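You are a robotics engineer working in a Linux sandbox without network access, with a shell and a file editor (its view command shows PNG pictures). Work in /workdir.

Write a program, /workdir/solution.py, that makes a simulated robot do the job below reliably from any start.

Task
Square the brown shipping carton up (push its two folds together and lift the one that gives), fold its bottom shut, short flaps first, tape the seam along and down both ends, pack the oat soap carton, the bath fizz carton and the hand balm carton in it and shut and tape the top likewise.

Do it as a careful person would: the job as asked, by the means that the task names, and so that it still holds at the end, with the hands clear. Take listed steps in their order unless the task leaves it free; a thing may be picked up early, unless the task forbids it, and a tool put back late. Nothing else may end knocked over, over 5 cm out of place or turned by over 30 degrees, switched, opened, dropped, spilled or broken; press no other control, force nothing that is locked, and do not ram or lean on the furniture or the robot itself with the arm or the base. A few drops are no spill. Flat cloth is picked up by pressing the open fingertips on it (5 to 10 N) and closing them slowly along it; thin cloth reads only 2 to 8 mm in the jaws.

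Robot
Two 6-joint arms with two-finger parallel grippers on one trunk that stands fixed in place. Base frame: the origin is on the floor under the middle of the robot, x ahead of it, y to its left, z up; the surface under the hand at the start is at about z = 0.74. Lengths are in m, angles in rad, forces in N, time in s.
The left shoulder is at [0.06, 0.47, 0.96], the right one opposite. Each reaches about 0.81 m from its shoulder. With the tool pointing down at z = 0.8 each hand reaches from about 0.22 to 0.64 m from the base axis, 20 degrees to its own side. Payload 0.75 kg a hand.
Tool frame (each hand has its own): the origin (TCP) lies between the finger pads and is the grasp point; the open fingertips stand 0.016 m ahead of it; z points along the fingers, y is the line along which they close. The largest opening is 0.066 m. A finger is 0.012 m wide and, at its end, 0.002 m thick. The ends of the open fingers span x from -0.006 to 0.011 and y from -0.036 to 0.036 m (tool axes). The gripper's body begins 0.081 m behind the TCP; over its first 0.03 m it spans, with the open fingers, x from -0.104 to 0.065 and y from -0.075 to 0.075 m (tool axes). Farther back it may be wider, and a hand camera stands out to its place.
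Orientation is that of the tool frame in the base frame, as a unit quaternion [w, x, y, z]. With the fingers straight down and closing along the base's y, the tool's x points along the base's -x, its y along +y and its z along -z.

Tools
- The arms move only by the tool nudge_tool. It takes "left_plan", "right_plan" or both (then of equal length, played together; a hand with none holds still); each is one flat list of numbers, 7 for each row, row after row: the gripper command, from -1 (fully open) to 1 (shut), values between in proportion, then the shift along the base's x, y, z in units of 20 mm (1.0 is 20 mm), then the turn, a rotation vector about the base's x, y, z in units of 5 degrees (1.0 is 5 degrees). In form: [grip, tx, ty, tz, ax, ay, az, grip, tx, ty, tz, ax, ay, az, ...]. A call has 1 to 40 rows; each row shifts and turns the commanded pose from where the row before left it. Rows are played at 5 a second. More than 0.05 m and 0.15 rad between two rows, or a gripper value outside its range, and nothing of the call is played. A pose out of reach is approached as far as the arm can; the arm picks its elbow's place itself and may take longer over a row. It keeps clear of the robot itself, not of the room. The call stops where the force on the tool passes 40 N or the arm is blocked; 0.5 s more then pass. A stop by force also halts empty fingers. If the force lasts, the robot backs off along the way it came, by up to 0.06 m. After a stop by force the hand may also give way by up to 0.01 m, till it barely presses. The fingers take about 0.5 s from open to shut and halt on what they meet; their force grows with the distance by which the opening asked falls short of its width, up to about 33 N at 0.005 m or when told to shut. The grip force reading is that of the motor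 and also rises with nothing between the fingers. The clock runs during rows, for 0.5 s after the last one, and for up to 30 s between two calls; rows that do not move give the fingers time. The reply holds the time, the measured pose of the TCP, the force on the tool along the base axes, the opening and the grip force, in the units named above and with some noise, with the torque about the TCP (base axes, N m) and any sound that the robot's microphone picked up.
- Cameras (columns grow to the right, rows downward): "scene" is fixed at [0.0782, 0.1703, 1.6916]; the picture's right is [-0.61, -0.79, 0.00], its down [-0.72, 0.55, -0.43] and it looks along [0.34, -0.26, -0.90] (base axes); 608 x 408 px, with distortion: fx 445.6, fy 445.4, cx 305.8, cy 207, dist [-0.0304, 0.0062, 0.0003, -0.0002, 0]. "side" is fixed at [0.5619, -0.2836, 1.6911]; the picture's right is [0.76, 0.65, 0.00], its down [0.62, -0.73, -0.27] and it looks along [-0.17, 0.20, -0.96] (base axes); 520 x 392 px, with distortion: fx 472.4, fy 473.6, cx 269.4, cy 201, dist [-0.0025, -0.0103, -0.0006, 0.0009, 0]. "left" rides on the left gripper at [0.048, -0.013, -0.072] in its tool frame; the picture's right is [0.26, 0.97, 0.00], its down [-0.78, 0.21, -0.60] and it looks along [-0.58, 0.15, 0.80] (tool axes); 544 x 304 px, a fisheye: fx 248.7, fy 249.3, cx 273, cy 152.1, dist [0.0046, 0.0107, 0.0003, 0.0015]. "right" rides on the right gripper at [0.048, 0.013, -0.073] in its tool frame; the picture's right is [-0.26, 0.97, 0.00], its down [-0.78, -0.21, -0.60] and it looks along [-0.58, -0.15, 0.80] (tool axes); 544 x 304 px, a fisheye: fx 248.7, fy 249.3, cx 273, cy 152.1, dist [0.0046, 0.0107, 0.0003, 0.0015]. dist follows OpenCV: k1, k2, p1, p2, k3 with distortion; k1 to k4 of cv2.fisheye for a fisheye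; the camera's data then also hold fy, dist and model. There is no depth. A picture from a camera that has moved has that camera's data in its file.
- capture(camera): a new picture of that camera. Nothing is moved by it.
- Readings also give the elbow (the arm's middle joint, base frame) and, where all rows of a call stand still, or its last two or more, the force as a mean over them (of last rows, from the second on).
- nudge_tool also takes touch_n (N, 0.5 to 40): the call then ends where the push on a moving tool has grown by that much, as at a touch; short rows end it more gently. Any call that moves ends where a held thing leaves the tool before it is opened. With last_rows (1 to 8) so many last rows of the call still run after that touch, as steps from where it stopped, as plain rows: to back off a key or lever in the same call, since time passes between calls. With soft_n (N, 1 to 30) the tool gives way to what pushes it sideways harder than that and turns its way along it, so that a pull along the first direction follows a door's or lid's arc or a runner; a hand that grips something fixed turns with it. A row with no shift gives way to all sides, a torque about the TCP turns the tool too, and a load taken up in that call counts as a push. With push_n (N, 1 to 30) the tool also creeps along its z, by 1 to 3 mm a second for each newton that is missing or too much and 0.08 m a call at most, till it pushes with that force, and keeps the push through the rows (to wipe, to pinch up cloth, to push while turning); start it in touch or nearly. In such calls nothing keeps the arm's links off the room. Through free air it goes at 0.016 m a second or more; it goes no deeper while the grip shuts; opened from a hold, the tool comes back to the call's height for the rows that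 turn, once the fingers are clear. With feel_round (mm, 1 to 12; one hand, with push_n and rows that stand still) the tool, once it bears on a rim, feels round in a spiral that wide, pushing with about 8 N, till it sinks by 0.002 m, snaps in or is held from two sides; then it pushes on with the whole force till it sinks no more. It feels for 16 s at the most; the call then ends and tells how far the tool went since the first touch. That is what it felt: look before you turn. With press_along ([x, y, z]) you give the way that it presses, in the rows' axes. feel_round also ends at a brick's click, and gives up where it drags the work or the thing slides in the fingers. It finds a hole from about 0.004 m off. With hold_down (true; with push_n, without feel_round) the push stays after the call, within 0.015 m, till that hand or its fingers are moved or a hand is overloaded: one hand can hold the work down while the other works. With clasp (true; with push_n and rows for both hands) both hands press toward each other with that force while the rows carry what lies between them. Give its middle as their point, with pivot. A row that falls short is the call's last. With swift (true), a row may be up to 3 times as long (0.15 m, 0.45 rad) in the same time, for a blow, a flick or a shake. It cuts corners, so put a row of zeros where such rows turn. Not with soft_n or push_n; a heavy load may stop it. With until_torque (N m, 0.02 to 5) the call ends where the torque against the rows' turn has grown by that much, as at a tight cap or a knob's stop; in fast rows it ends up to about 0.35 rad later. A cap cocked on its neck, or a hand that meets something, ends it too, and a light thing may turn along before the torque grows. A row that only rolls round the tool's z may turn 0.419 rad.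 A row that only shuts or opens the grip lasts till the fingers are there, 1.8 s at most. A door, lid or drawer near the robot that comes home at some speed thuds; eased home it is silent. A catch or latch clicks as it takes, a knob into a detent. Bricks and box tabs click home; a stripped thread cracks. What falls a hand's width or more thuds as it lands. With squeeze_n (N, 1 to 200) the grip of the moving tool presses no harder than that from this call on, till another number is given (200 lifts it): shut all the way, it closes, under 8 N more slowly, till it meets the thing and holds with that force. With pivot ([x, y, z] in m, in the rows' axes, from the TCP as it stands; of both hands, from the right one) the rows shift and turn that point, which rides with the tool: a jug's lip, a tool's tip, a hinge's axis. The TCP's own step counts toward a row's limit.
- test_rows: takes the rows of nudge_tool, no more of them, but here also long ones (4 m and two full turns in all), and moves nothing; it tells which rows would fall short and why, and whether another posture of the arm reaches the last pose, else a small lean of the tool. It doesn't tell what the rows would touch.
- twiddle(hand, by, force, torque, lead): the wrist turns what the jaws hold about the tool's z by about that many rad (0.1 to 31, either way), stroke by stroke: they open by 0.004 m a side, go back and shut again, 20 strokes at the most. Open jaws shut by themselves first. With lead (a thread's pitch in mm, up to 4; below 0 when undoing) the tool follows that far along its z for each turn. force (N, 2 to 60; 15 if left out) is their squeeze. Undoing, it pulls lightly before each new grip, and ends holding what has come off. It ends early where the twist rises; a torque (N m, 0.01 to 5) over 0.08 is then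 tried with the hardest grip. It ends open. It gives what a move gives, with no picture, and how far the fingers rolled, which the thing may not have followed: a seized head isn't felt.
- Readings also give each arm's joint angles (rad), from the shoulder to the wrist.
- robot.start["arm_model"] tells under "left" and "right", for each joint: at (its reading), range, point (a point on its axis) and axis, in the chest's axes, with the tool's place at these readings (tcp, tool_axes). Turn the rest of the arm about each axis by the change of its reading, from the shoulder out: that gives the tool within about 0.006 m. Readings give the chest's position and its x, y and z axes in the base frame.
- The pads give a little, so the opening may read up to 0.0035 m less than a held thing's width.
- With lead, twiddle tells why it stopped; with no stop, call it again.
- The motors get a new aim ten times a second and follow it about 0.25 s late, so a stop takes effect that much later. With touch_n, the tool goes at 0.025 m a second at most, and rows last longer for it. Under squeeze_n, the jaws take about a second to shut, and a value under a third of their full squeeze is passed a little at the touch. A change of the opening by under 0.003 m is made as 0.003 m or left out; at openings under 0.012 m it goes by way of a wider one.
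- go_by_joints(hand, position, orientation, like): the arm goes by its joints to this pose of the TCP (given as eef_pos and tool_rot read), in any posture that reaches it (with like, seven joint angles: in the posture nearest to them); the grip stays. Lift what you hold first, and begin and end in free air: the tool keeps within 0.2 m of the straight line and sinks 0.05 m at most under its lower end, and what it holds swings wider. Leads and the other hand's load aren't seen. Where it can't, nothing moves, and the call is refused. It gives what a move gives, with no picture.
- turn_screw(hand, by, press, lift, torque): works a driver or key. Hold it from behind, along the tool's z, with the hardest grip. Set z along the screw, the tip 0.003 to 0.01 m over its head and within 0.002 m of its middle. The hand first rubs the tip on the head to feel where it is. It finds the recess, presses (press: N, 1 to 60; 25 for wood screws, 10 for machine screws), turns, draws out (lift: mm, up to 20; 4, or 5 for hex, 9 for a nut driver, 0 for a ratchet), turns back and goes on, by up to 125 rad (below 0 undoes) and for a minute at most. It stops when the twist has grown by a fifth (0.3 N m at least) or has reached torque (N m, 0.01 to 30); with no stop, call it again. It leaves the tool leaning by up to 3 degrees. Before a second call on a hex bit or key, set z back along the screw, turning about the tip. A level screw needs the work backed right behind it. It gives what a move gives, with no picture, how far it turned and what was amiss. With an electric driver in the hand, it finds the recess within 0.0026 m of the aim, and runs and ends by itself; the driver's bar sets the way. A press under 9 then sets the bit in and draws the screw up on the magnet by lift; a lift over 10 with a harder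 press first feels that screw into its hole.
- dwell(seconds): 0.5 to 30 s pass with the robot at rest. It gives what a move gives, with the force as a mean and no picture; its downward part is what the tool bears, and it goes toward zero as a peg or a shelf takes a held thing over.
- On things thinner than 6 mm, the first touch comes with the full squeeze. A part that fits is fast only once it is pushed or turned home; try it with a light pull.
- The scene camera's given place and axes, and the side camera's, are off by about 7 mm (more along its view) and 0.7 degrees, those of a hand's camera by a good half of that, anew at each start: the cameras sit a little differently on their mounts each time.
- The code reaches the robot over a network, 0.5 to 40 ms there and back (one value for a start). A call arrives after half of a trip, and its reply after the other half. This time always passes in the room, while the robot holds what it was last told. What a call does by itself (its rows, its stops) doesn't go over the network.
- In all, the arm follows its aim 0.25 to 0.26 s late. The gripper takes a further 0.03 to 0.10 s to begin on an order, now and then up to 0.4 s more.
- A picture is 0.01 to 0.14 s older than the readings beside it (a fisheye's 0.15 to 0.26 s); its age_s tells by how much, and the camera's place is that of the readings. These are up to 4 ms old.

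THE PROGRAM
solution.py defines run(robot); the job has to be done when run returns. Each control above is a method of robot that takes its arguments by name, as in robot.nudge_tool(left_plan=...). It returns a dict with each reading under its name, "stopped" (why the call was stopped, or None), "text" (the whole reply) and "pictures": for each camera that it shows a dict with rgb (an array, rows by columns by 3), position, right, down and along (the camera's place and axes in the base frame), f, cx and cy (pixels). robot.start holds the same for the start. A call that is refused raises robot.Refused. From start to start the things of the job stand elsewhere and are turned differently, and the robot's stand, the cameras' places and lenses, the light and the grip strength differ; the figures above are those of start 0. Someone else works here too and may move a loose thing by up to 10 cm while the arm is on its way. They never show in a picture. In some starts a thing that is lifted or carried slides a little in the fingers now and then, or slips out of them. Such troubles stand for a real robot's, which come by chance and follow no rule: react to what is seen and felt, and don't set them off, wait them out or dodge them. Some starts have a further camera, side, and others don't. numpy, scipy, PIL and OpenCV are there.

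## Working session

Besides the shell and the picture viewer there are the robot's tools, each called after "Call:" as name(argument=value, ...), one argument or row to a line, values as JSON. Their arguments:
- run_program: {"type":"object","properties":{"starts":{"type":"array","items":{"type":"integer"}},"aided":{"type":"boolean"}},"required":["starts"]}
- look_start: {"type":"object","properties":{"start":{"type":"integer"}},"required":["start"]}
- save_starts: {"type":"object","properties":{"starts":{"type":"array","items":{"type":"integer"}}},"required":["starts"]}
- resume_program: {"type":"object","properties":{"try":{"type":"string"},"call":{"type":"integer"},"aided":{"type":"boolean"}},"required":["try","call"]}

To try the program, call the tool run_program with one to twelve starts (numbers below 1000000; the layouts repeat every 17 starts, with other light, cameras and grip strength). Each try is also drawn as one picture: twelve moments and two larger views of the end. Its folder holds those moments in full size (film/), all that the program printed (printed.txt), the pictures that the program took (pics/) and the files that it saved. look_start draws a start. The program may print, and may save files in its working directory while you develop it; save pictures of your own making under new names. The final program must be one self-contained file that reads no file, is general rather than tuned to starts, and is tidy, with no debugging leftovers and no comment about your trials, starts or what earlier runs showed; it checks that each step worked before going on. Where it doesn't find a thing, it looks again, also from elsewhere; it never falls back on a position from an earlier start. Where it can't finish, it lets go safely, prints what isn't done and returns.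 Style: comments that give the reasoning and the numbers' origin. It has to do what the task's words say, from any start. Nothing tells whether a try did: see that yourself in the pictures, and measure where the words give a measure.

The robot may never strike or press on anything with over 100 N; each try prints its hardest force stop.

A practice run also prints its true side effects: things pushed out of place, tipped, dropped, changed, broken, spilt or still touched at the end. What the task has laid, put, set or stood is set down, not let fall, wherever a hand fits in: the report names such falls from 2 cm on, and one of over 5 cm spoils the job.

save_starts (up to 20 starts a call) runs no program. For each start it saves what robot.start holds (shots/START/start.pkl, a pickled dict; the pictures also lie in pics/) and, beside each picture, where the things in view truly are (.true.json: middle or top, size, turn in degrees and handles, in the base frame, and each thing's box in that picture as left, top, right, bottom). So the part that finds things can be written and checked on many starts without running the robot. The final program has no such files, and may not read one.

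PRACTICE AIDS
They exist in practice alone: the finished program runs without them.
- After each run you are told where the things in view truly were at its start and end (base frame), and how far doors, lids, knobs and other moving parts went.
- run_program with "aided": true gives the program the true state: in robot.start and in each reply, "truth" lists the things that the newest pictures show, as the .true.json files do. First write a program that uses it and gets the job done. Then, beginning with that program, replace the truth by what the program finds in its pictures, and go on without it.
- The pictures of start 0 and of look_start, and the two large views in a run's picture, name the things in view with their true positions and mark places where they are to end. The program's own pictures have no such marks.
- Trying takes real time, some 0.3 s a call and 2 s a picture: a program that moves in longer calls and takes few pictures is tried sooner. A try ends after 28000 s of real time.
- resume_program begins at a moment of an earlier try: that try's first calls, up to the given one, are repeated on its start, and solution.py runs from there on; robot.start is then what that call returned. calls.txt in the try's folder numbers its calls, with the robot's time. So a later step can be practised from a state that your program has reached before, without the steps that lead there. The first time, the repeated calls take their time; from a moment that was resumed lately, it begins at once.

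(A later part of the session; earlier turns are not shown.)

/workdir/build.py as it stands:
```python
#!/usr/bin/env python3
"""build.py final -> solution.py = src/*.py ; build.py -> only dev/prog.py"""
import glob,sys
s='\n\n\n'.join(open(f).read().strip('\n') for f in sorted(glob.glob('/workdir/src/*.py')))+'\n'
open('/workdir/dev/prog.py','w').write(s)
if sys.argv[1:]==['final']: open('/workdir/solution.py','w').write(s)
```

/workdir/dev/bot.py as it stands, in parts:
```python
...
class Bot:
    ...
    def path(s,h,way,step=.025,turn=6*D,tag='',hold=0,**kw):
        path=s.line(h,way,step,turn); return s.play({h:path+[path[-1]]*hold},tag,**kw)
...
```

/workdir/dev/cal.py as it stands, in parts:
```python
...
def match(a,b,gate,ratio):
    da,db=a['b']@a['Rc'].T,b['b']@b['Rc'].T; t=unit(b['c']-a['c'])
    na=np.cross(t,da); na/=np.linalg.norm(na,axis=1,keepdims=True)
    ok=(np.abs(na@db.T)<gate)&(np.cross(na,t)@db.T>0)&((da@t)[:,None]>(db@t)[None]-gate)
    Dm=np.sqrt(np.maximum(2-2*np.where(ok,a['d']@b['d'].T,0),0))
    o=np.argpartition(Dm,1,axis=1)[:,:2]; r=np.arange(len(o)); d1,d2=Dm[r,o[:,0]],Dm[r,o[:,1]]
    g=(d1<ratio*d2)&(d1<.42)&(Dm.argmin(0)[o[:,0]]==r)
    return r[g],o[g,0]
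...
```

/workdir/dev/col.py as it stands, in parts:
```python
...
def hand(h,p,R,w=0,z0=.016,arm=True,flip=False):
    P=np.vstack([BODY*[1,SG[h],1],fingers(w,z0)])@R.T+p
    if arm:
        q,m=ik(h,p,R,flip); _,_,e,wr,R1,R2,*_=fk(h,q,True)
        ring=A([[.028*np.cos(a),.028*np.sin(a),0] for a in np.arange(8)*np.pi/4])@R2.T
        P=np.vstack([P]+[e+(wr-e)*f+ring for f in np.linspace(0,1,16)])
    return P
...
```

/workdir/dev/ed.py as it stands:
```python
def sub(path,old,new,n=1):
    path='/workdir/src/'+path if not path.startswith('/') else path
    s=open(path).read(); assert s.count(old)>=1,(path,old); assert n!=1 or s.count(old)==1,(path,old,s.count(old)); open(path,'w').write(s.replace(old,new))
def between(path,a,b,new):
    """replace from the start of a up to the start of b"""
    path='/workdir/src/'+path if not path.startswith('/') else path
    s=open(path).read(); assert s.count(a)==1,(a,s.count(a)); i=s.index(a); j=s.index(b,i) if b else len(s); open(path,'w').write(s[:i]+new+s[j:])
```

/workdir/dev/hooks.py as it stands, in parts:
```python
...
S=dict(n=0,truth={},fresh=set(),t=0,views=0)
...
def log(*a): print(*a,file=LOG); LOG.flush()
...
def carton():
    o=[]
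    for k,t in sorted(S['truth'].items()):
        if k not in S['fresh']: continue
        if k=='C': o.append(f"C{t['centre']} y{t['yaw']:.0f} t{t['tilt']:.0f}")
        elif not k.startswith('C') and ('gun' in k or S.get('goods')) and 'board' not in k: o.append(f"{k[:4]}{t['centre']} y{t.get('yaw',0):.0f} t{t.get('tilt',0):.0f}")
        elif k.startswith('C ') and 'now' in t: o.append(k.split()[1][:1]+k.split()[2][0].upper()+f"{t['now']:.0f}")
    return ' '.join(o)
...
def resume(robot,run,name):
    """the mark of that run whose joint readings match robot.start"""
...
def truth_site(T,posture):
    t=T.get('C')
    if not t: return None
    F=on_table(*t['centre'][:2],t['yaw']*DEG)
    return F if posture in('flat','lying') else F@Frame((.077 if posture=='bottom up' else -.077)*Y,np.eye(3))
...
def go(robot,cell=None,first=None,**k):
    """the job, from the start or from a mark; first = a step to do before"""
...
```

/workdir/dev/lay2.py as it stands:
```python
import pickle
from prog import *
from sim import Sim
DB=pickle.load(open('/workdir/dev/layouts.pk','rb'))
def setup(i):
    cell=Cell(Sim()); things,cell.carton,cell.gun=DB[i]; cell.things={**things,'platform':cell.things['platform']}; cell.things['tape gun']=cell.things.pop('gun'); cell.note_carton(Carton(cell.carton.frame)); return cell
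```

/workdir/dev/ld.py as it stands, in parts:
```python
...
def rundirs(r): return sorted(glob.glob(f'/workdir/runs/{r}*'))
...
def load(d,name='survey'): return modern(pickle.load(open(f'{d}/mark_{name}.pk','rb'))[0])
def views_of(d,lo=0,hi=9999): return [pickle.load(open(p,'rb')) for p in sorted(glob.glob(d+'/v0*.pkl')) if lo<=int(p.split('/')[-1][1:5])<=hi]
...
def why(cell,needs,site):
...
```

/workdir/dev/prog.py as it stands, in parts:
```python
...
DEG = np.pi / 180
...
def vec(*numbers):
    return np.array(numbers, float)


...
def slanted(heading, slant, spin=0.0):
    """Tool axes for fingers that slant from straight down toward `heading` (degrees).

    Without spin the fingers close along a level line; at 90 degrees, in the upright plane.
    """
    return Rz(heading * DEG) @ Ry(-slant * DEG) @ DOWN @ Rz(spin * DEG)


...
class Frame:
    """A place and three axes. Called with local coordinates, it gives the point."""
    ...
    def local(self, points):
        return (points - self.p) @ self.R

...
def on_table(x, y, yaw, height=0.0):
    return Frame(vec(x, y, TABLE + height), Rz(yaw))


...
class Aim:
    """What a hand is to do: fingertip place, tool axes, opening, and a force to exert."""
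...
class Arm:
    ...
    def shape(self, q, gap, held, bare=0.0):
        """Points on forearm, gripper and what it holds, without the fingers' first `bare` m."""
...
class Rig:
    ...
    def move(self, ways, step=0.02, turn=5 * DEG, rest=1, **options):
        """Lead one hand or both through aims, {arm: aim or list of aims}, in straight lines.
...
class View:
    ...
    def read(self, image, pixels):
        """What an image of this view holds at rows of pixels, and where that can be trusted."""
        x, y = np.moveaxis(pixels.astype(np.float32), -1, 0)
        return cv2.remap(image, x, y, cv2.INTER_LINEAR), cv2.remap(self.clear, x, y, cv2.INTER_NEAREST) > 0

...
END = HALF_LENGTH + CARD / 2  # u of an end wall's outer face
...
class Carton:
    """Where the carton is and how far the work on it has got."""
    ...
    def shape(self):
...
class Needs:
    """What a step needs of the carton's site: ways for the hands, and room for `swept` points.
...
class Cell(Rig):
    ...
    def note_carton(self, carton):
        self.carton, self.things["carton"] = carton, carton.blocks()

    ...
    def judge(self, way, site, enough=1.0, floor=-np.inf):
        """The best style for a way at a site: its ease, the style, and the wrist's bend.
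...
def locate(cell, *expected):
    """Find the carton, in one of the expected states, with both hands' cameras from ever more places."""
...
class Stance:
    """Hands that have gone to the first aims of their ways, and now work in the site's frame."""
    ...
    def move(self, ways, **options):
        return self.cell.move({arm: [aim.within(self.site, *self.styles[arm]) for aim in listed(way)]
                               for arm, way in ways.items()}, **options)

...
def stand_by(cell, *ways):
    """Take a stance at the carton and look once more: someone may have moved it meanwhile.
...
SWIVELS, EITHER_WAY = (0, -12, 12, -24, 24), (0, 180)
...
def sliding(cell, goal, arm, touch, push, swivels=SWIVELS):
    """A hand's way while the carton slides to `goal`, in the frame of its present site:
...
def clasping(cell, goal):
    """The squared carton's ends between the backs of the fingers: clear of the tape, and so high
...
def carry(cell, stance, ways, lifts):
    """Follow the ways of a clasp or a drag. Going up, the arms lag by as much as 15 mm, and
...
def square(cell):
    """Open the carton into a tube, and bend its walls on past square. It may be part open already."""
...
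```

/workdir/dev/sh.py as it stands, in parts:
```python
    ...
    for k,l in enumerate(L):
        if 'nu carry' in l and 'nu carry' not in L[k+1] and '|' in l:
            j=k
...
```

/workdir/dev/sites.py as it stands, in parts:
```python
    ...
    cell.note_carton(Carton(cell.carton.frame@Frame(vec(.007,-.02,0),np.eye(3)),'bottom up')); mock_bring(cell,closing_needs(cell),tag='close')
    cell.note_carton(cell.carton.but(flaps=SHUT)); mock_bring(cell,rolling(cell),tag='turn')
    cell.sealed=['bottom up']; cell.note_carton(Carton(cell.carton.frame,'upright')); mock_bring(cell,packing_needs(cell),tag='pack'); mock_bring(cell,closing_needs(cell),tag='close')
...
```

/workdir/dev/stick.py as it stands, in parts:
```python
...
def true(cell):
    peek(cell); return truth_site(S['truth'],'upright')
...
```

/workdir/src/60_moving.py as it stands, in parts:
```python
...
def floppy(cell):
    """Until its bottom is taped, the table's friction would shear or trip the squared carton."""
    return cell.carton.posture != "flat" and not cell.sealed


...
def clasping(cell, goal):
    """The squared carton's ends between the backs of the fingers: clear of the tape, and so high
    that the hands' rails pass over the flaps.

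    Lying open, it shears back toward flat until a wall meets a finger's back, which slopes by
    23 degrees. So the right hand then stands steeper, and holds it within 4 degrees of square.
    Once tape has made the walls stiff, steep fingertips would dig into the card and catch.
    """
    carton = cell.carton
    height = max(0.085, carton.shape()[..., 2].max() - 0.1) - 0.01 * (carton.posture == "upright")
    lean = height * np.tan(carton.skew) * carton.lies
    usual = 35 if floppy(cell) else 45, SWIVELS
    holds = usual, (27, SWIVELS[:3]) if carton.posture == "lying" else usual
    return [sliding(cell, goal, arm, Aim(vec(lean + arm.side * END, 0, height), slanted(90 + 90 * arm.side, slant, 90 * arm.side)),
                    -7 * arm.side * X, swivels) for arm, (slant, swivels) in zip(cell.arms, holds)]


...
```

```bash
cd /workdir/dev && pkill -f sites.py; cat > a.py <<'E'
exec(open('/workdir/dev/ld.py').read())
from lay2 import *
def ways(cell,goal,slant,h,sw=SWIVELS):
    return [sliding(cell, goal, arm, Aim(vec(arm.side * END, 0, h), slanted(90 + 90 * arm.side, slant, 90 * arm.side)),-7 * arm.side * X, sw) for arm in cell.arms]
for i,a,b in (0,(346,-167,-86),(343,-129,-32)),(1,(366,-167,-81),(364,-145,-36)),(9,(350,-249,-84),(364,-150,-35)):
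    cell=setup(i); cell.sealed=['bottom up']; A,B=[on_table(x/1e3,y/1e3,t*DEG) for x,y,t in (a,b)]
    cell.note_carton(Carton(A,'upright'))
    for slant,h in (35,.085),(45,.075),(45,.085),(42,.08),(40,.08):
        for sw in SWIVELS,(0,-12,12,-24,24,-36,36,-48,48):
            n=Needs(ways(cell,B,slant,h,sw),np.zeros((1,3)))
            print(i,slant,h,len(sw),why(cell,n,A),[cell.judge(w,A)[1] for w in n.ways])
E
python3 a.py; grep -m3 "find" ../runs/080_start1/log.txt | cut -c1-100
```

```text
0 35 0.085 5 l0.11-platf:0.5 [(-24, 0), (0, 0)]
0 35 0.085 9 ok [(-48, 0), (0, 0)]
0 45 0.075 5 l0.12q6:-5.7 [(0, 0), (0, 0)]
0 45 0.075 9 l0.11-platf:-0.3 [(-48, 0), (0, 0)]
0 45 0.085 5 l0.11-platf:-0.1 [(24, 180), (0, 0)]
0 45 0.085 9 l0.11-platf:-0.1 [(-48, 0), (0, 0)]
0 42 0.08 5 l0.11-platf:-0.0 [(-24, 0), (0, 0)]
0 42 0.08 9 l0.11-platf:-0.0 [(-48, 0), (0, 0)]
0 40 0.08 5 l0.11-platf:0.1 [(-24, 0), (0, 0)]
0 40 0.08 9 l0.11-platf:0.3 [(-48, 0), (0, 0)]
1 35 0.085 5 ok [(0, 0), (0, 0)]
1 35 0.085 9 ok [(0, 0), (0, 0)]
1 45 0.075 5 l0.10-platf:-0.8 [(24, 0), (0, 0)]
1 45 0.075 9 ok [(-48, 0), (0, 0)]
1 45 0.085 5 l0.7-platf:-0.1 [(24, 0), (0, 0)]
1 45 0.085 9 ok [(-48, 0), (0, 0)]
1 42 0.08 5 l0.10-platf:-0.0 [(0, 180), (0, 0)]
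1 42 0.08 9 ok [(-48, 0), (0, 0)]
1 40 0.08 5 l0.11-platf:0.3 [(24, 180), (0, 0)]
1 40 0.08 9 ok [(-48, 0), (0, 0)]
9 35 0.085 5 ok [(0, 0), (0, 0)]
9 35 0.085 9 ok [(0, 0), (0, 0)]
9 45 0.075 5 l0.10-platf:-0.8 [(0, 180), (0, 0)]
9 45 0.075 9 l0.11q5:0.1 [(-36, 0), (0, 0)]
9 45 0.085 5 l0.11-platf:-0.1 [(24, 0), (0, 0)]
9 45 0.085 9 l0.11q5:0.2 [(-36, 0), (0, 0)]
9 42 0.08 5 l0.10-platf:-0.0 [(-12, 0), (0, 0)]
9 42 0.08 9 l0.11-platf:0.3 [(-36, 0), (0, 0)]
9 40 0.08 5 l0.10-platf:0.3 [(0, 180), (0, 0)]
9 40 0.08 9 l0.2q2:0.3 [(-36, 0), (0, 0)]
   find upright n2 (0.06,) found 0.59 at [363 -158] -83.2 off [-1 2] -0.4 truth [-1 11] -0.2 h0.8 sk
   find upright n2 (0.06,) found 0.70 at [367 -157] -55.4 off [1 4] -2.3 truth [3 10] -0.4 h-0.6 ske
   find upright n2 (0.06,) found 0.71 at [364 -158] -83.9 off [0 1] -0.6 truth [-1 10] 0.1 h-1.7 ske
```

```bash
cd /workdir && grep "nu carry" runs/080_start1/log.txt | grep "|" | sed 's/e\[\([^]]*\)\]\[[^]]*\]/e[\1]/g; s/w0//g; s/0\.\([0-9][0-9][0-9]\)/\1/g; s/nu carry//' | awk '{print}' | head -42
```

```text
#839 :1452 t1167 l[348 -032 816] e[2 -0 1] F[-2 2 1]  | r[380 -287 816] e[-1 0 1] F[0 0 0] w1 
#842 :1454 t1171 l[348 -045 814] e[-1 2 -1] F[-3 12 0]  | r[377 -274 815] e[-1 -2 -0] F[1 -9 2]  
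#843 :1457 t1174 l[301 -065 813] e[6 3 -2] F[-2 5 2]  | r[434 -254 815] e[2 -4 0] F[2 -8 -1]  
#844 :1464 t1175 l[301 -065 813] e[6 3 -2] F[-1 4 1]  | r[434 -254 815] e[2 -4 0] F[1 -8 -1]  
#845 :1465 t1178 l[269 -034 886] e[-3 3 -9] F[1 -3 -2]  | r[457 -283 892] e[1 -1 -3] F[1 0 -1] w1 
#862 :1452 t1202 l[296 -052 815] e[1 -0 -0] F[-2 2 1]  | r[442 -264 815] e[-0 -0 0] F[2 0 1]  
#863 :1454 t1204 l[303 -064 815] e[-0 1 -0] F[-6 11 -0]  | r[432 -254 813] e[-1 -3 -2] F[6 -8 -0]  
#864 :1457 t1206 l[351 -044 815] e[2 1 -0] F[-4 11 -1]  | r[375 -273 813] e[-1 -2 -2] F[4 -8 -0]  
#865 :1464 t1208 l[352 -044 815] e[2 1 -0] F[-4 11 -2]  | r[375 -273 813] e[-1 -2 -2] F[2 -9 0]  
#866 :1465 t1210 l[345 -005 890] e[-0 1 -5] F[2 -2 -1]  | r[381 -311 894] e[0 -0 -1] F[-0 0 -1]  
#883 :1452 t1234 l[350 -032 816] e[1 -0 1] F[-2 2 1]  | r[379 -286 815] e[-0 1 0] F[-1 0 1]  
#886 :1454 t1238 l[351 -046 820] e[1 1 5] F[-3 13 0]  | r[377 -274 814] e[-1 -2 -1] F[1 -10 1]  
#887 :1457 t1242 l[347 -056 819] e[10 3 4] F[-2 7 1]  | r[444 -265 814] e[1 -5 -1] F[-0 -8 -0]  
#888 :1464 t1243 l[347 -056 819] e[10 3 4] F[-0 5 0]  | r[444 -265 814] e[1 -5 -1] F[0 -8 -0]  
#889 :1465 t1246 l[316 -024 892] e[-2 0 -3] F[2 -2 -1]  | r[461 -297 892] e[-1 -1 -3] F[0 0 -1]  
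#906 :1452 t1269 l[346 -044 818] e[3 -1 3] F[-0 2 1] w1 | r[452 -277 815] e[1 -1 0] F[0 1 1]  
#909 :1454 t1274 l[349 -057 816] e[-1 -0 1] F[-5 11 -1]  | r[444 -266 812] e[-1 -3 -3] F[7 -10 0]  
#910 :1457 t1277 l[400 -046 815] e[0 1 -0] F[-3 10 0]  | r[380 -275 812] e[-0 -2 -3] F[2 -8 1]  
#911 :1464 t1278 l[400 -046 815] e[0 1 -0] F[-2 11 -0]  | r[380 -275 812] e[-1 -2 -3] F[2 -8 0]  
#912 :1465 t1281 l[402 -005 887] e[-1 1 -8] F[3 -3 -1] w1 | r[377 -314 894] e[0 -1 -1] F[0 0 -1]  
#929 :1452 t1304 l[404 -032 817] e[1 -1 2] F[-3 2 -0]  | r[380 -287 815] e[-1 1 -0] F[-1 0 1]  
#932 :1454 t1309 l[403 -045 818] e[2 1 3] F[-0 11 3]  | r[382 -274 814] e[-0 -2 -1] F[-4 -10 2]  
#933 :1457 t1313 l[300 -064 809] e[5 5 -6] F[-2 4 -0]  | r[433 -251 814] e[1 -1 -1] F[1 -6 -0]  
#934 :1464 t1314 l[300 -064 809] e[5 4 -6] F[-1 3 -0]  | r[432 -251 814] e[1 -1 -1] F[1 -7 0]  
#935 :1465 t1317 l[272 -034 889] e[0 2 -6] F[2 -2 -2]  | r[455 -284 891] e[-0 -2 -4] F[0 -1 -2]  
#952 :1452 t1341 l[297 -052 816] e[4 -1 1] F[-1 1 1] w1 | r[440 -263 817] e[0 -1 2] F[1 -0 2]  
#953 :1453 t1342 l[294 -050 813] e[1 1 -2] F[0 -1 1] w1 | r[439 -262 813] e[-1 1 -2] F[1 0 0]  
#954 :1453 t1343 l[291 -050 813] e[-2 1 -2] F[0 -2 -1] w1 | r[439 -262 813] e[-1 0 -2] F[-0 0 -1]  
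#955 :1454 t1345 l[299 -064 818] e[-3 -1 3] F[-7 10 0]  | r[430 -253 812] e[-1 -3 -3] F[7 -8 -4]  
#956 :1457 t1348 l[346 -046 817] e[-4 -0 2] F[-4 12 2]  | r[375 -274 812] e[-2 -3 -3] F[3 -9 -4]  
#957 :1464 t1349 l[346 -046 817] e[-4 -0 2] F[-5 12 1]  | r[375 -274 812] e[-2 -3 -3] F[3 -8 -5]  
#958 :1465 t1352 l[341 -006 889] e[-4 -1 -6] F[2 -2 0] w1 | r[381 -313 894] e[0 -1 -1] F[-0 0 -2]  
#975 :1452 t1376 l[344 -033 817] e[-1 -1 2] F[-1 2 0]  | r[376 -289 815] e[-1 -1 0] F[-0 -0 1]  
#976 :1453 t1377 l[344 -034 816] e[-1 -1 1] F[1 -0 1]  | r[376 -287 814] e[-1 1 -1] F[1 -0 1]  
#977 :1453 t1378 l[345 -031 814] e[0 2 -1] F[-1 1 1]  | r[376 -288 813] e[-1 -0 -2] F[-2 0 -1]  
#978 :1454 t1380 l[349 -045 814] e[2 2 -1] F[-3 10 2]  | r[375 -274 814] e[0 -1 -1] F[0 -8 -4]  
#979 :1457 t1384 l[348 -053 812] e[12 6 -3] F[0 4 -0]  | r[445 -263 815] e[2 -2 -0] F[-0 -7 -1]  
#980 :1464 t1385 l[348 -053 812] e[11 6 -3] F[-0 4 -1]  | r[446 -262 815] e[2 -2 0] F[0 -7 -1]  
#981 :1465 t1388 l[319 -021 887] e[1 4 -8] F[1 -3 -2]  | r[464 -297 893] e[2 -1 -2] F[-0 0 -2]  
#998 :1452 t1411 l[341 -041 816] e[0 0 1] F[-1 2 0]  | r[452 -273 816] e[-0 0 1] F[0 0 0]  
#999 :1454 t1413 l[348 -055 818] e[-0 -0 3] F[-5 10 -1]  | r[446 -263 814] e[-0 -3 -1] F[8 -8 -0]  
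#1000 :1457 t1416 l[400 -046 816] e[-0 1 1] F[-3 10 0]  | r[380 -275 814] e[0 -2 -1] F[2 -8 -2]  
```

```bash
cd /workdir && python3 - <<'E'
import sys; sys.path.insert(0,'/workdir/dev')
from ed import *
sub('60_moving.py','''max(0.085, carton.shape()[..., 2].max() - 0.1) - 0.01 * (carton.posture == "upright")''','''max(0.093, carton.shape()[..., 2].max() - 0.1)''')
sub('60_moving.py','35 if floppy(cell) else 45','35 if floppy(cell) else 43')
sub('60_moving.py',"that the hands' rails pass over the flaps.","that the hands' rails pass over the flaps and the robot's platform.")
E
./build.py; (cd dev; nohup python3 sites.py 0 1 2 3 4 5 6 7 8 > /tmp/s1.txt 2>&1 & nohup python3 sites.py 9 10 11 12 13 14 15 16 > /tmp/s2.txt 2>&1 &) ; cat solution.py
```

```text
import sys; sys.path.insert(0,'/workdir/dev')
from hooks import *
def run(robot):
    cell=resume(robot,'069','*')
    def first(cell):
        locate(cell,cell.carton); home=cell.carton.frame
        sites=[choose_site(cell,closing_needs(cell),clasping)[0],home,on_table(.39,-.16,-62*DEG),on_table(.39,-.16,-95*DEG)]
        for k in range(16):
            shift(cell,sites[k%4],clasping)
    go(robot,cell,first=first,stop=lambda what,name,cell: what!='first',patience=0,goods=1)
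```

Call:
resume_program(
  try="069_start1",
  call=823,
  aided=true,
)

```text
start 1: the program ran to its end; ended at 1710 s after 369 calls; force stops 0; side effects: none; picture: runs/081_start1/film.png
truly, at the start (base frame, m): brown shipping carton middle [0.395, -0.142, 0.742], turned -52.0 degrees; oat soap carton middle [0.567, 0.205, 0.764], turned 145.0 degrees; brown shipping carton inside top [0.36, -0.17, 0.818], turned -52.0 degrees; bath fizz carton middle [0.507, 0.147, 0.768], turned 145.0 degrees; hand balm carton middle [0.465, 0.078, 0.765], turned 145.0 degrees; brown shipping carton front bottom flap middle [0.325, -0.197, 0.742], turned to 0.0 degrees (shut 90.0, open 0.0); brown shipping carton left wall middle [0.373, -0.115, 0.748], turned to 2.0 degrees (shut 90.0, open 0.0); brown shipping carton left bottom flap middle [0.306, -0.167, 0.748], turned to 0.0 degrees (shut 90.0, open 0.0); brown shipping carton back wall middle [0.487, -0.261, 0.751], turned to 178.0 degrees (shut 90.0, open 0.0); brown shipping carton back bottom flap middle [0.417, -0.315, 0.751], turned to 0.0 degrees (shut 90.0, open 0.0); brown shipping carton left top flap middle [0.44, -0.062, 0.748], turned to 0.0 degrees (shut 90.0, open 0.0); brown shipping carton front top flap middle [0.465, -0.088, 0.742], turned to 0.0 degrees (shut 90.0, open 0.0); brown shipping carton right wall middle [0.509, -0.288, 0.744], turned to 2.0 degrees (shut 90.0, open 0.0); brown shipping carton right bottom flap middle [0.442, -0.341, 0.744], turned to -0.0 degrees (shut 90.0, open 0.0); brown shipping carton back top flap middle [0.557, -0.206, 0.751], turned to 0.0 degrees (shut 90.0, open 0.0); brown shipping carton right top flap middle [0.576, -0.236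, 0.744], turned to -0.0 degrees (shut 90.0, open 0.0)
truly, at the end (base frame, m): brown shipping carton middle [0.457, -0.171, 0.792], turned -96.0 degrees; oat soap carton middle [0.407, -0.139, 0.762], turned 174.0 degrees; bath fizz carton middle [0.392, -0.191, 0.766], turned 175.0 degrees; hand balm carton middle [0.382, -0.157, 0.799], turned 174.0 degrees; brown shipping carton right top flap middle [0.369, -0.276, 0.877], turned to -0.0 degrees (shut 90.0, open 0.0); brown shipping carton left top flap middle [0.392, -0.053, 0.877], turned to -0.6 degrees (shut 90.0, open 0.0); brown shipping carton right wall middle [0.369, -0.275, 0.792], turned to 88.9 degrees (shut 90.0, open 0.0); brown shipping carton left wall middle [0.392, -0.053, 0.792], turned to 88.9 degrees (shut 90.0, open 0.0); brown shipping carton back top flap middle [0.304, -0.158, 0.881], turned to 0.6 degrees (shut 90.0, open 0.0); brown shipping carton front top flap middle [0.457, -0.171, 0.881], turned to -0.1 degrees (shut 90.0, open 0.0); brown shipping carton right bottom flap middle [0.372, -0.237, 0.745], turned to 89.7 degrees (shut 90.0, open 0.0); brown shipping carton left bottom flap middle [0.389, -0.091, 0.745], turned to 89.7 degrees (shut 90.0, open 0.0); brown shipping carton back wall middle [0.304, -0.158, 0.793], turned to 91.1 degrees (shut 90.0, open 0.0); brown shipping carton back bottom flap middle [0.342, -0.162, 0.742], turned to 90.0 degrees (shut 90.0, open 0.0); green work board middle [0.513, 0.145, 0.744], turned 145.0 degrees; red tape gun middle [0.497, -0.618, 0.769], turned 7.0 degrees
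truly, parts that move: brown shipping carton front bottom flap turns from 90 (shut) to 0 (open) degrees: 0 at the start, 0 to 90.3 on the way, 90.3 at the end; brown shipping carton left wall turns from 90 (shut) to 0 (open) degrees: 2 at the start, 2 to 88.9 on the way, 88.9 at the end; brown shipping carton left bottom flap turns from 90 (shut) to 0 (open) degrees: 0 at the start, 0 to 90 on the way, 89.7 at the end; brown shipping carton back wall turns from 90 (shut) to 0 (open) degrees: 178 at the start, 91.1 to 178 on the way, 91.1 at the end; brown shipping carton back bottom flap turns from 90 (shut) to 0 (open) degrees: 0 at the start, 0 to 90.3 on the way, 90 at the end; brown shipping carton left top flap turns from 90 (shut) to 0 (open) degrees: 0 at the start, -0.7 to 0 on the way, -0.6 at the end; brown shipping carton front top flap turns from 90 (shut) to 0 (open) degrees: 0 at the start, -0.1 to 0 on the way, -0.1 at the end; brown shipping carton right wall turns from 90 (shut) to 0 (open) degrees: 2 at the start, 2 to 88.9 on the way, 88.9 at the end
stopped at 1192
calls 1192 t 1710 wall 522
```

```bash
cd /workdir/dev; python3 sh.py 081; cat /tmp/s1.txt /tmp/s2.txt | sed 's/1\.00//g; s/  */ /g'
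```

```text
081/1 #845 upright F 10/7 10/7 d232 leave 3/1 off [13 -2] 0.0 <<<
081/1 #868 upright F 11/9 10/8 d232 leave 3/1 off [1 -2] -0.5 
081/1 #890 upright F 5/8 6/7 d231 leave 2/1 off [-28 5] 2.3 <<<
081/1 #913 upright F 11/8 11/8 d231 leave 3/1 off [2 -1] -0.1 
081/1 #937 upright F 11/7 11/8 d232 leave 5/1 off [3 -2] -1.4 
081/1 #960 upright F 12/9 12/8 d232 leave 3/2 off [-0 0] -1.9 
081/1 #981 upright F 6/9 6/9 d229 leave 4/2 off [-25 4] 1.8 <<<
081/1 #1004 upright F 11/9 11/9 d230 leave 2/2 off [-0 -2] -0.1 
081/1 #1028 upright F 11/7 12/8 d233 leave 4/2 off [3 -0] -1.6 
081/1 #1050 upright F 13/8 12/9 d231 leave 4/1 off [-1 1] -0.3 
081/1 #1072 upright F 7/8 5/7 d229 leave 4/2 off [-23 6] 2.3 <<<
081/1 #1094 upright F 13/10 12/9 d230 leave 3/1 off [1 0] -0.7 
081/1 #1118 upright F 11/6 10/6 d232 leave 4/3 off [1 2] -2.4 
081/1 #1139 upright F 10/9 13/9 d232 leave 3/2 off [1 -1] -0.9 
081/1 #1161 upright F 5/8 6/8 d230 leave 4/2 off [-24 3] 2.0 <<<
081/1 #1183 upright F 12/8 11/8 d230 leave 4/2 off [2 1] -0.9 
0: dr>(361 -92 -85) roll(361 -92 -85) close>(343 -129 -32) turn>(342 -139 -87) pack>(346 -167 -86) close>(390 -138 -35) 0.94 12s
1: dr(404 -140 -52) -0.32 C-platf:-0.3 C-leafl:0.6 [best 0.37] st>(413 -143 -59) roll>(414 -144 -63) close>(364 -145 -36) turn>(366 -145 -82) pack>(366 -167 -81) close>(392 -136 -35) 0.93 11s
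2: dr(314 -236 -69) -2.14 C-platf:-2.1 r1.1-tape :0.5 l0.1-platf:0.6 [best -0.32] st>(364 -222 -77) 0.74 roll>(380 -215 -71) close>(344 -167 -35) turn>(406 -254 -75) 0.63 pack>(301 -291 -95) 0.56 close>(386 -163 -33) 0.67 30s
3: dr>(402 -147 -111) 0.90 roll>(397 -159 -107) close>(359 -153 -36) turn>(360 -153 -83) pack(360 -153 -83) 0.77 close>(390 -138 -35) 0.94 7s
4: dr>(459 -195 -84) 0.92 roll>(417 -165 -83) close>(364 -150 -35) turn>(412 -202 -71) pack>(403 -213 -69) close>(390 -137 -36) 0.92 13s
5: dr>(397 -222 -85) roll(397 -222 -85) close>(344 -167 -36) turn>(354 -203 -84) pack>(342 -256 -86) 0.93 close>(390 -138 -35) 0.94 10s
6: dr(359 -246 -78) 0.75 roll(359 -246 -78) close>(339 -169 -36) turn>(392 -272 -76) pack>(295 -273 -98) 0.92 close>(391 -146 -34) 0.88 9s
7: dr>(383 -196 -102) roll(383 -196 -102) close>(344 -167 -36) turn>(334 -212 -88) pack>(337 -223 -89) close>(390 -138 -35) 0.94 9s
8: dr(402 -78 -75) 0.92 roll>(398 -76 -89) close>(354 -135 -34) turn>(355 -133 -84) pack>(361 -161 -81) close>(390 -138 -35) 0.94 9s
9: dr>(405 -157 -95) roll>(408 -159 -103) close>(364 -150 -35) turn>(461 -182 -88) 0.92 pack>(350 -249 -84) close>(388 -139 -36) 0.91 15s
10: dr>(430 -151 -95) roll(430 -151 -95) close>(361 -149 -36) turn>(364 -147 -82) pack(364 -147 -82) 0.70 close>(391 -141 -35) 0.95 9s
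11: dr(441 -160 -120) -1.29 l0.2q2:-1.3 C-leafl:0.2 C-board:0.5 [best -0.36] st>(362 -210 -88) roll(362 -210 -88) 0.65 close>(338 -170 -36) turn>(335 -269 -92) pack>(320 -277 -92) 0.71 close>(390 -141 -35) 0.98 17s
12: dr>(365 -232 -101) 0.66 roll(365 -232 -101) close>(343 -169 -34) turn>(353 -228 -84) pack>(356 -244 -84) close>(390 -138 -35) 0.94 9s
13: dr>(421 -152 -105) roll>(419 -163 -103) close>(364 -150 -35) turn>(355 -221 -90) pack>(356 -229 -89) close>(388 -139 -36) 0.91 14s
14: dr(429 -244 -113) -1.28 l0.2q2:-1.3 [best 0.55] st(429 -244 -113) -1.28 l0.2q2:-1.3 [best -2.64] dr2>(390 -197 -113) st2>(393 -174 -109) 0.77 roll>(376 -167 -78) close>(350 -164 -35) turn>(326 -255 -90) pack>(309 -268 -96) 0.94 close>(391 -139 -35) 43s
15: dr(341 -115 -116) -2.25 C-platf:-2.2 r1.1-platf:-1.4 C-leafl:0.4 [best -0.57] st>(351 -125 -96) roll>(350 -126 -88) close>(340 -135 -33) turn>(364 -187 -82) pack(364 -187 -82) 0.69 close>(363 -160 -41) 0.36 r0.0-leafl:0.4 l1.7q2:0.4 r2.2q6:0.5 31s
16: dr>(354 -202 -96) roll(354 -202 -96) 0.86 close>(341 -167 -36) turn>(347 -225 -85) pack>(348 -235 -86) close>(382 -137 -37) 0.74 8s
```

```bash
cd /workdir && grep "nu carry" runs/081_start1/log.txt | grep "|" | grep -v ":145[23] "| sed 's/w[01]//g; s/0\.\([0-9][0-9][0-9]\)/\1/g; s/nu carry//; s/ | r.*//' | grep -v ":1464" | paste - - - | sed 's/#[0-9]* :14[0-9]* t[0-9]* //g' | cut -c1-170; cd dev; cat > a.py <<'E'
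exec(open('/workdir/dev/ld.py').read())
for run in '080','081':
  d=rundirs(run)[0]; L=open(d+'/log.txt').read().split('\n'); o=[]
  for k,l in enumerate(L):
    if 'confirm' in l:
        ns=[int(m[1]) for x in L[k-4:k] if (m:=re.match(r'#(\d+) ca',x))]
        v=[v for n in ns for v in views_of(d,n,n) if v.arm.name=='left'] if ns[0]<1000 else [v for n in ns for p in glob.glob(f'{d}/v{n:04d}_left.pkl') for v in [pickle.load(open(p,'rb'))]]
        T=truth_site(v[0].truth,'upright'); R=T.R.T@v[0].hand.R
        o.append(f'{np.degrees(np.arctan2(R[1,2],R[0,2])):.0f}/{np.degrees(np.arccos(-R[2,2])):.0f}/{"+" if R[1,0]>0 else "-"}')
  print(run,*o)
E
python3 a.py
```

```text
l[349 -029 835] e[1 0 2][-0 -0 -0] F[-2 2 1] 	l[347 -043 832] e[-2 1 -1][0 0 0] F[-3 12 -2] 	l[297 -069 832] e[-1 2 -1][0 0 0] F[-7 7 2] 
l[297 -069 832] e[-1 2 -1][0 1 1] F[-6 8 2] 	l[261 -045 903] e[-4 3 -10][1 1 0] F[0 -2 -2] 	l[297 -068 834] e[1 0 1][-0 -0 -0] F[-1 1 0] 
l[307 -077 836] e[-1 0 3][-0 0 0] F[-8 8 -1] 	l[350 -045 833] e[1 1 0][0 0 0] F[-4 10 -2] 	l[350 -044 833] e[1 1 0][0 0 0] F[-2 10 -1] 
l[344 -005 906] e[-1 2 -7][1 1 -0] F[2 -1 -2] 	l[347 -034 835] e[1 -2 2][-0 -0 -0] F[-1 1 1] 	l[349 -046 834] e[1 1 1][-0 0 0] F[-3 12 1] 
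l[345 -055 834] e[9 4 1][-0 -0 1] F[-1 5 2] 	l[345 -055 834] e[9 4 1][-0 -0 1] F[0 6 2] 	l[316 -020 904] e[-2 5 -9][1 1 1] F[1 -1 -2] 
l[317 -022 833] e[1 -0 0][0 -0 0] F[-1 2 0] 	l[316 -021 832] e[-0 0 -1][0 -0 0] F[1 0 -1] 	l[323 -036 836] e[-1 -1 3][-0 -0 -0] F[-4 9 -0] 
l[399 -046 835] e[-1 0 2][-0 -0 0] F[-3 11 -1] 	l[399 -046 835] e[-1 0 2][-0 -0 0] F[-2 11 -1] 	l[402 -004 904] e[-1 3 -9][0 1 -0] F[2 -1 -2] 
l[401 -033 834] e[0 -0 1][-0 -0 -0] F[-1 2 2] 	l[402 -046 834] e[2 2 1][0 -0 0] F[-1 10 -1] 	l[300 -070 834] e[2 1 1][-0 0 0] F[-8 8 -0] 
l[300 -070 834] e[2 1 1][-0 0 0] F[-7 9 -1] 	l[264 -047 907] e[-1 1 -6][0 0 -0] F[1 -4 -2] 	l[290 -060 834] e[0 0 1][0 0 -0] F[-0 3 1] 
l[300 -070 832] e[-2 -1 -1][-0 0 -0] F[-8 10 0] 	l[353 -044 831] e[3 2 -2][0 -0 0] F[-3 12 -1] 	l[353 -044 831] e[3 2 -2][0 -0 0] F[-4 11 -1] 
l[345 -006 906] e[-0 0 -7][0 0 -0] F[2 -2 -1] 	l[351 -033 834] e[-1 0 1][-0 0 -0] F[-1 3 0] 	l[354 -048 835] e[1 0 2][-0 -0 0] F[-2 13 1] 
l[346 -057 835] e[10 3 2][-1 -0 0] F[-1 6 2] 	l[346 -057 835] e[10 3 2][-0 -0 0] F[0 6 0] 	l[317 -023 908] e[-1 2 -5][0 0 -0] F[2 -3 -1] 
l[318 -022 833] e[1 0 0][-0 0 0] F[-1 2 1] 	l[326 -035 835] e[2 0 2][-0 0 0] F[-6 10 -1] 	l[401 -047 834] e[1 -0 1][0 -0 0] F[-3 11 -0] 
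l[401 -047 834] e[1 -0 1][0 -0 0] F[-2 11 0] 	l[402 -005 904] e[-2 2 -9][1 1 -0] F[1 -1 -2] 	l[399 -036 835] e[-1 -1 2][0 -0 -0] F[-1 2 0] 
l[399 -035 834] e[-1 -1 1][-0 -0 -0] F[0 1 0] 	l[402 -047 834] e[3 2 1][0 -0 1] F[-1 10 0] 	l[302 -068 834] e[4 3 1][-0 -0 0] F[-6 9 0] 
l[302 -068 834] e[4 3 1][-0 -0 0] F[-7 10 1] 	l[264 -043 903] e[-1 5 -10][1 0 1] F[1 -3 -2] 	l[293 -059 834] e[2 0 1][0 0 0] F[-0 1 1] 
l[301 -069 834] e[-2 -1 1][-0 -0 -0] F[-7 9 -0] 	l[351 -044 831] e[1 2 -2][0 -0 0] F[-4 12 -1] 	l[351 -044 831] e[1 2 -2][0 -0 0] F[-3 12 -1] 
l[343 -006 907] e[-2 0 -6][0 -0 -0] F[3 -2 -2] 	l[349 -030 835] e[-1 -0 2][0 0 -0] F[-2 2 1] 	l[353 -045 834] e[1 0 1][-0 -0 0] F[-4 12 1] 
l[347 -057 834] e[11 2 1][-1 -1 1] F[-1 6 3] 	l[347 -057 834] e[10 2 1][-1 -1 1] F[-0 5 1] 	l[319 -023 905] e[1 1 -8][0 0 0] F[2 -3 -1] 
l[321 -023 833] e[2 1 0][-0 -0 0] F[-1 2 2] 	l[318 -025 833] e[-1 -1 0][0 -0 -0] F[-1 1 1] 	l[325 -038 835] e[-2 -1 2][0 -0 -0] F[-6 10 -0] 
l[400 -046 834] e[0 1 1][0 -0 0] F[-3 13 -1] 	l[400 -046 834] e[1 1 1][0 -0 0] F[-3 12 -1] 	l[401 -006 905] e[-2 1 -8][1 1 -0] F[2 -2 -0] 
l[404 -033 835] e[1 -0 2][0 -0 -0] F[-1 1 1] 	l[404 -034 835] e[1 -1 2][-0 -0 0] F[0 1 1] 	l[403 -033 832] e[-0 -0 -1][0 0 0] F[1 0 1] 
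l[401 -045 831] e[-1 2 -2][0 0 -0] F[0 10 -1] 	l[298 -069 830] e[-0 2 -3][0 1 0] F[-6 9 -0] 	l[298 -069 830] e[-0 2 -3][0 1 0] F[-6 8 -0] 
l[262 -045 904] e[-4 3 -9][1 1 0] F[1 -4 -1] 	l[292 -054 834] e[0 -0 1][-0 0 0] F[-1 2 1] 	l[302 -063 834] e[-1 -0 1][0 -0 -0] F[-7 7 0] 
l[352 -044 834] e[3 2 1][-0 -0 0] F[-3 10 0] 	l[353 -044 834] e[3 2 1][0 -0 0] F[-5 12 0] 	l[345 -005 907] e[0 1 -6][1 0 -0] F[2 -2 -2] 
l[348 -032 835] e[-1 -1 2][-0 -0 -0] F[-2 2 1] 	l[352 -046 834] e[1 0 1][-0 0 0] F[-3 11 1] 	l[345 -056 834] e[9 3 1][-0 -0 1] F[-1 5 2] 
l[345 -056 834] e[8 3 1][-0 -0 1] F[-1 6 0] 	l[318 -023 907] e[-0 1 -6][0 1 0] F[2 -3 -2] 	l[319 -024 834] e[1 1 1][-0 0 0] F[-1 2 1] 
l[324 -039 833] e[-2 -1 0][0 0 0] F[-6 10 0] 	l[400 -047 833] e[-0 -0 -0][-0 -0 0] F[-4 11 -2] 	l[400 -047 833] e[0 -0 -0][0 -0 0] F[-3 11 -0] 
l[402 -006 905] e[-1 0 -8][1 0 0] F[3 -2 -1] 		
080 -24/45/- -25/45/- -12/45/- -11/45/- -24/45/- -23/45/- -12/45/- -12/45/- -24/45/- -25/45/- -13/45/- -11/45/- -24/45/- -24/45/- -12/45/- -11/45/-
081 -24/43/- -23/43/- -12/43/- -24/43/- 24/43/+ -24/42/- -13/43/- -12/43/- 23/42/+ -24/42/- -12/43/- -24/43/- 24/42/+ -24/42/- -12/43/- -25/43/-
```

```bash
cd /workdir && cat >> dev/stick.py <<'E'
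def trial3(cell,goal,slant,h,force=8,v=0,swivel=-12,right=None):
    T=true(cell)@Frame(S['off'],np.eye(3)) if 'T' not in S else S['T']; cell.note_carton(cell.carton.but(frame=T))
    sl={cell.left:slant,cell.right:right or slant}
    ways=[sliding(cell,goal,a,Aim(vec(a.side*END,v,h),slanted(90+90*a.side,sl[a],90*a.side)),-force*a.side*X) for a in cell.arms]
    st=Stance.__new__(Stance); st.cell,st.site,st.styles=cell,T,{cell.left:(swivel,S['spins'][0]),cell.right:(0,S['spins'][1])}
    st.move({w.arm:w.aims[0] for w in ways},rest=0)
    carry(cell,st,ways,[])
    S['T']=true(cell)@Frame(S['off'],np.eye(3)); d=goal.local(S['T'].p)[:2]*1e3
    if S['truth']['C']['tilt']!=90: log('TILT',S['truth']['C']['tilt'])
    return f'{d[0]:.0f},{d[1]:.0f}'+('*' if abs(d[0])>10 else '')
def begin3(cell):
    locate(cell,cell.carton); stance = stand_by(cell, *clasping(cell, on_table(.39,-.16,-62*DEG))); S['off']=true(cell).local(stance.site.p)*(1,1,0)
    S['spins']=[stance.styles[a][1] for a in cell.arms]; log('styles',list(stance.styles.values()))
E
cat > solution.py <<'E'
import sys; sys.path.insert(0,'/workdir/dev')
from stick import *
def run(robot):
    cell=resume(robot,'069','*')
    def first(cell):
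        begin3(cell); home=cell.carton.frame
        for slant,h,v in (45,.075,0),(45,.093,0),(43,.075,0),(49,.093,0),(39,.075,0),(36,.065,0),(43,.093,.035),(43,.093,0):
            r=[trial3(cell,(on_table(.39,-.16,-62*DEG),home)[k%2],slant,h,v=v) for k in range(10)]
            log('TRIAL',slant,h,v,*r)
    go(robot,cell,first=first,stop=lambda what,name,cell: what!='first',patience=0)
E
```

```text
(no output)
```

Call:
resume_program(
  try="069_start1",
  call=823,
  aided=true,
)

```text
start 1: the program ran to its end; ended at 2290 s after 700 calls; force stops 0; side effects: none; picture: runs/082_start1/film.png
truly, at the start (base frame, m): brown shipping carton middle [0.395, -0.142, 0.742], turned -52.0 degrees; oat soap carton middle [0.567, 0.205, 0.764], turned 145.0 degrees; brown shipping carton inside top [0.36, -0.17, 0.818], turned -52.0 degrees; bath fizz carton middle [0.507, 0.147, 0.768], turned 145.0 degrees; hand balm carton middle [0.465, 0.078, 0.765], turned 145.0 degrees; brown shipping carton front bottom flap middle [0.325, -0.197, 0.742], turned to 0.0 degrees (shut 90.0, open 0.0); brown shipping carton left wall middle [0.373, -0.115, 0.748], turned to 2.0 degrees (shut 90.0, open 0.0); brown shipping carton left bottom flap middle [0.306, -0.167, 0.748], turned to 0.0 degrees (shut 90.0, open 0.0); brown shipping carton back wall middle [0.487, -0.261, 0.751], turned to 178.0 degrees (shut 90.0, open 0.0); brown shipping carton back bottom flap middle [0.417, -0.315, 0.751], turned to 0.0 degrees (shut 90.0, open 0.0); brown shipping carton left top flap middle [0.44, -0.062, 0.748], turned to 0.0 degrees (shut 90.0, open 0.0); brown shipping carton front top flap middle [0.465, -0.088, 0.742], turned to 0.0 degrees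 (shut 90.0, open 0.0); brown shipping carton right wall middle [0.509, -0.288, 0.744], turned to 2.0 degrees (shut 90.0, open 0.0); brown shipping carton right bottom flap middle [0.442, -0.341, 0.744], turned to -0.0 degrees (shut 90.0, open 0.0); brown shipping carton back top flap middle [0.557, -0.206, 0.751], turned to 0.0 degrees (shut 90.0, open 0.0); brown shipping carton right top flap middle [0.576, -0.236, 0.744], turned to -0.0 degrees (shut 90.0, open 0.0)
truly, at the end (base frame, m): brown shipping carton middle [0.425, -0.126, 0.792], turned -82.0 degrees; oat soap carton middle [0.369, -0.106, 0.763], turned -174.0 degrees; brown shipping carton inside top [0.349, -0.136, 0.748], turned -82.0 degrees; bath fizz carton middle [0.367, -0.162, 0.766], turned -172.0 degrees; hand balm carton middle [0.35, -0.124, 0.799], turned -172.0 degrees; brown shipping carton left top flap middle [0.334, -0.027, 0.878], turned to 1.4 degrees (shut 90.0, open 0.0); brown shipping carton right top flap middle [0.365, -0.247, 0.878], turned to 1.4 degrees (shut 90.0, open 0.0); brown shipping carton left wall middle [0.333, -0.026, 0.793], turned to 89.1 degrees (shut 90.0, open 0.0); brown shipping carton right wall middle [0.364, -0.248, 0.793], turned to 89.1 degrees (shut 90.0, open 0.0); brown shipping carton front top flap middle [0.426, -0.125, 0.881], turned to -0.1 degrees (shut 90.0, open 0.0); brown shipping carton back top flap middle [0.274, -0.149, 0.882], turned to 0.6 degrees (shut 90.0, open 0.0); brown shipping carton left bottom flap middle [0.339, -0.064, 0.746], turned to 89.7 degrees (shut 90.0, open 0.0); brown shipping carton back wall middle [0.273, -0.149, 0.793], turned to 90.9 degrees (shut 90.0, open 0.0); brown shipping carton right bottom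 flap middle [0.358, -0.21, 0.746], turned to 89.7 degrees (shut 90.0, open 0.0); brown shipping carton back bottom flap middle [0.311, -0.144, 0.742], turned to 89.8 degrees (shut 90.0, open 0.0); green work board middle [0.513, 0.145, 0.744], turned 145.0 degrees
truly, parts that move: brown shipping carton front bottom flap turns from 90 (shut) to 0 (open) degrees: 0 at the start, 0 to 90.3 on the way, 90.3 at the end; brown shipping carton left wall turns from 90 (shut) to 0 (open) degrees: 2 at the start, 2 to 89.1 on the way, 89.1 at the end; brown shipping carton left bottom flap turns from 90 (shut) to 0 (open) degrees: 0 at the start, 0 to 90 on the way, 89.7 at the end; brown shipping carton back wall turns from 90 (shut) to 0 (open) degrees: 178 at the start, 90.9 to 178 on the way, 90.9 at the end; brown shipping carton back bottom flap turns from 90 (shut) to 0 (open) degrees: 0 at the start, 0 to 90.3 on the way, 89.8 at the end; brown shipping carton left top flap turns from 90 (shut) to 0 (open) degrees: 0 at the start, -0.7 to 2.6 on the way, 1.4 at the end; brown shipping carton front top flap turns from 90 (shut) to 0 (open) degrees: 0 at the start, -0.1 to 0 on the way, -0.1 at the end; brown shipping carton right wall turns from 90 (shut) to 0 (open) degrees: 2 at the start, 2 to 89.1 on the way, 89.1 at the end
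stopped at 1523
calls 1523 t 2290 wall 1495
```

```bash
cd /workdir; grep "TRIAL\|TILT\|styles" runs/082_start1/log.txt
```

```text
styles [(-12, 0), (0, 0)]
TRIAL 45 0.075 0 -2,7 -1,0 -1,6 1,2 -1,6 2,1 -1,6 0,0 -1,6 2,1
TRIAL 45 0.093 0 -4,6 -1,2 -2,6 -0,-0 -3,5 0,1 -2,4 -0,-1 -1,5 -1,1
TRIAL 43 0.075 0 -33,4* -1,2 -4,3 0,1 -2,3 -24,-2* -5,2 -0,-2 -3,3 -24,-2*
TRIAL 49 0.093 0 -4,3 -1,1 -4,3 0,1 -6,5 -1,-1 -7,5 0,0 -5,4 -0,-1
TRIAL 39 0.075 0 -4,4 -29,-0* -5,1 1,-1 -3,5 -0,1 -3,3 -0,-1 -4,7 -0,-0
TRIAL 36 0.065 0 -3,8 0,1 -1,8 -20,1* -3,1 2,-1 -2,6 -2,0 -4,6 -0,-1
TRIAL 43 0.093 0.035 -5,6 2,1 -4,6 0,0 -4,5 2,1 -4,8 -1,1 -4,6 1,-1
TRIAL 43 0.093 0 -5,4 -1,0 -3,5 1,1 -3,4 -25,0* -4,1 1,-0 -3,5 -24,-1*
```

```bash
cd /workdir; python3 - <<'E'
import sys; sys.path.insert(0,'/workdir/dev')
from ed import *
between('60_moving.py','def clasping(','def carry(','''def clasping(cell, goal):
    """The squared carton's ends between the backs of the fingers, so high that the hands' rails
    pass over the flaps.

    Lying open, it shears back toward flat until a wall meets a finger's back, which slopes by
    23 degrees. So the right hand then stands steeper, and holds it within 4 degrees of square.
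    Once it is taped, the fingers keep beside the tape. They also slant by more than 45 degrees,
    since steeper ones can catch on the stiffened walls and drag the carton along as they leave.
    """
    carton = cell.carton
    height = max(0.093, carton.shape()[..., 2].max() - 0.1)
    middle = vec(height * np.tan(carton.skew) * carton.lies, 0.035 * bool(cell.sealed), height)
    usual = 47 if cell.sealed else 35, SWIVELS
    holds = usual, (27, SWIVELS[:3]) if carton.posture == "lying" else usual
    return [sliding(cell, goal, arm, Aim(middle + arm.side * END * X, slanted(90 + 90 * arm.side, slant, 90 * arm.side)),
                    -7 * arm.side * X, swivels) for arm, (slant, swivels) in zip(cell.arms, holds)]


''')
E
./build.py; cd dev; sed -i "s/cell.note_carton(cell.carton.but(flaps=SHUT)); mock_bring/cell.sealed=['bottom up']; cell.note_carton(cell.carton.but(flaps=SHUT,taped=True)); mock_bring/" sites.py; python3 sites.py 0 1 2 3 4 5 6 7 8 > /tmp/s1.txt 2>&1 & python3 sites.py 9 10 11 12 13 14 15 16 > /tmp/s2.txt 2>&1; wait;  cat /tmp/s1.txt /tmp/s2.txt | sed 's/1\.00//g; s/  */ /g; s/:.* roll/ roll/'
```

```text
Still running in the background as job /tmp/bash_jobs.1000/0421e499c520 (pid 17599).
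```

```bash
cat /tmp/s1.txt /tmp/s2.txt | sed 's/1\.00//g; s/  */ /g; s/:.* roll/ roll/'
```

```text
0 roll(361 -92 -85) close>(343 -129 -32) turn>>(372 -149 -83) pack>(364 -161 -81) close>(362 -161 -40) 0.31 r0.7-platf:0.3 l1.7q2:0.5 r2.2q6:0.7 128s
1 roll>(414 -144 -63) close>(364 -145 -36) turn>>(374 -149 -79) pack>(365 -161 -80) close>>(370 -151 -40) 0.63 88s
2 roll>(380 -215 -71) close>(344 -167 -35) turn>>(384 -243 -78) 0.71 pack>(291 -289 -101) 0.56 close>>(383 -164 -34) 0.64 109s
3 roll>(397 -159 -107) close>(359 -153 -36) turn>>(364 -154 -83) pack(364 -154 -83) 0.79 close(364 -154 -83) -1.64 r0.8-stall:-1.6 l1.0q3:-1.0 [best -0.37] 76s
4 roll>(417 -165 -83) close>(364 -150 -35) turn>>(392 -202 -76) pack>(384 -218 -75) close>(399 -135 -37) 0.68 79s
5 roll(397 -222 -85) close>(344 -167 -36) turn>>(349 -190 -85) pack>(373 -244 -78) 0.90 close>(395 -139 -36) 0.82 74s
6 roll>(408 -159 -103) close>(364 -150 -35) turn>>(454 -175 -91) 0.96 pack>(341 -251 -91) close>(396 -152 -35) 0.56 100s
10 roll(430 -151 -95) close>(361 -149 -36) turn>>(377 -146 -79) pack(377 -146 -79) 0.71 close(377 -146 -79) -1.72 r0.8-stall:-1.7 l1.0q3:-1.0 [best -0.36] 87s
11 roll(362 -210 -88) 0.65 close>(338 -170 -36) turn>>(342 -261 -93) pack>(314 -277 -92) 0.74 close>(395 -139 -36) 0.81 90s
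12 roll(365 -232 -101) close>(343 -169 -34) turn>>(369 -230 -81) pack>(364 -244 -83) close>(394 -136 -36) 0.87 68s
13 roll>(419 -163 -103) close>(364 -150 -35) turn>>(380 -213 -95) pack>(367 -231 -95) close>>(391 -138 -35) 0.98 100s
14 roll>(376 -167 -78) close>(350 -164 -35) turn>>(341 -256 -87) pack>(299 -265 -100) close>(381 -160 -36) 0.56 114s
15 roll>(350 -126 -88) close>(340 -135 -33) 
```

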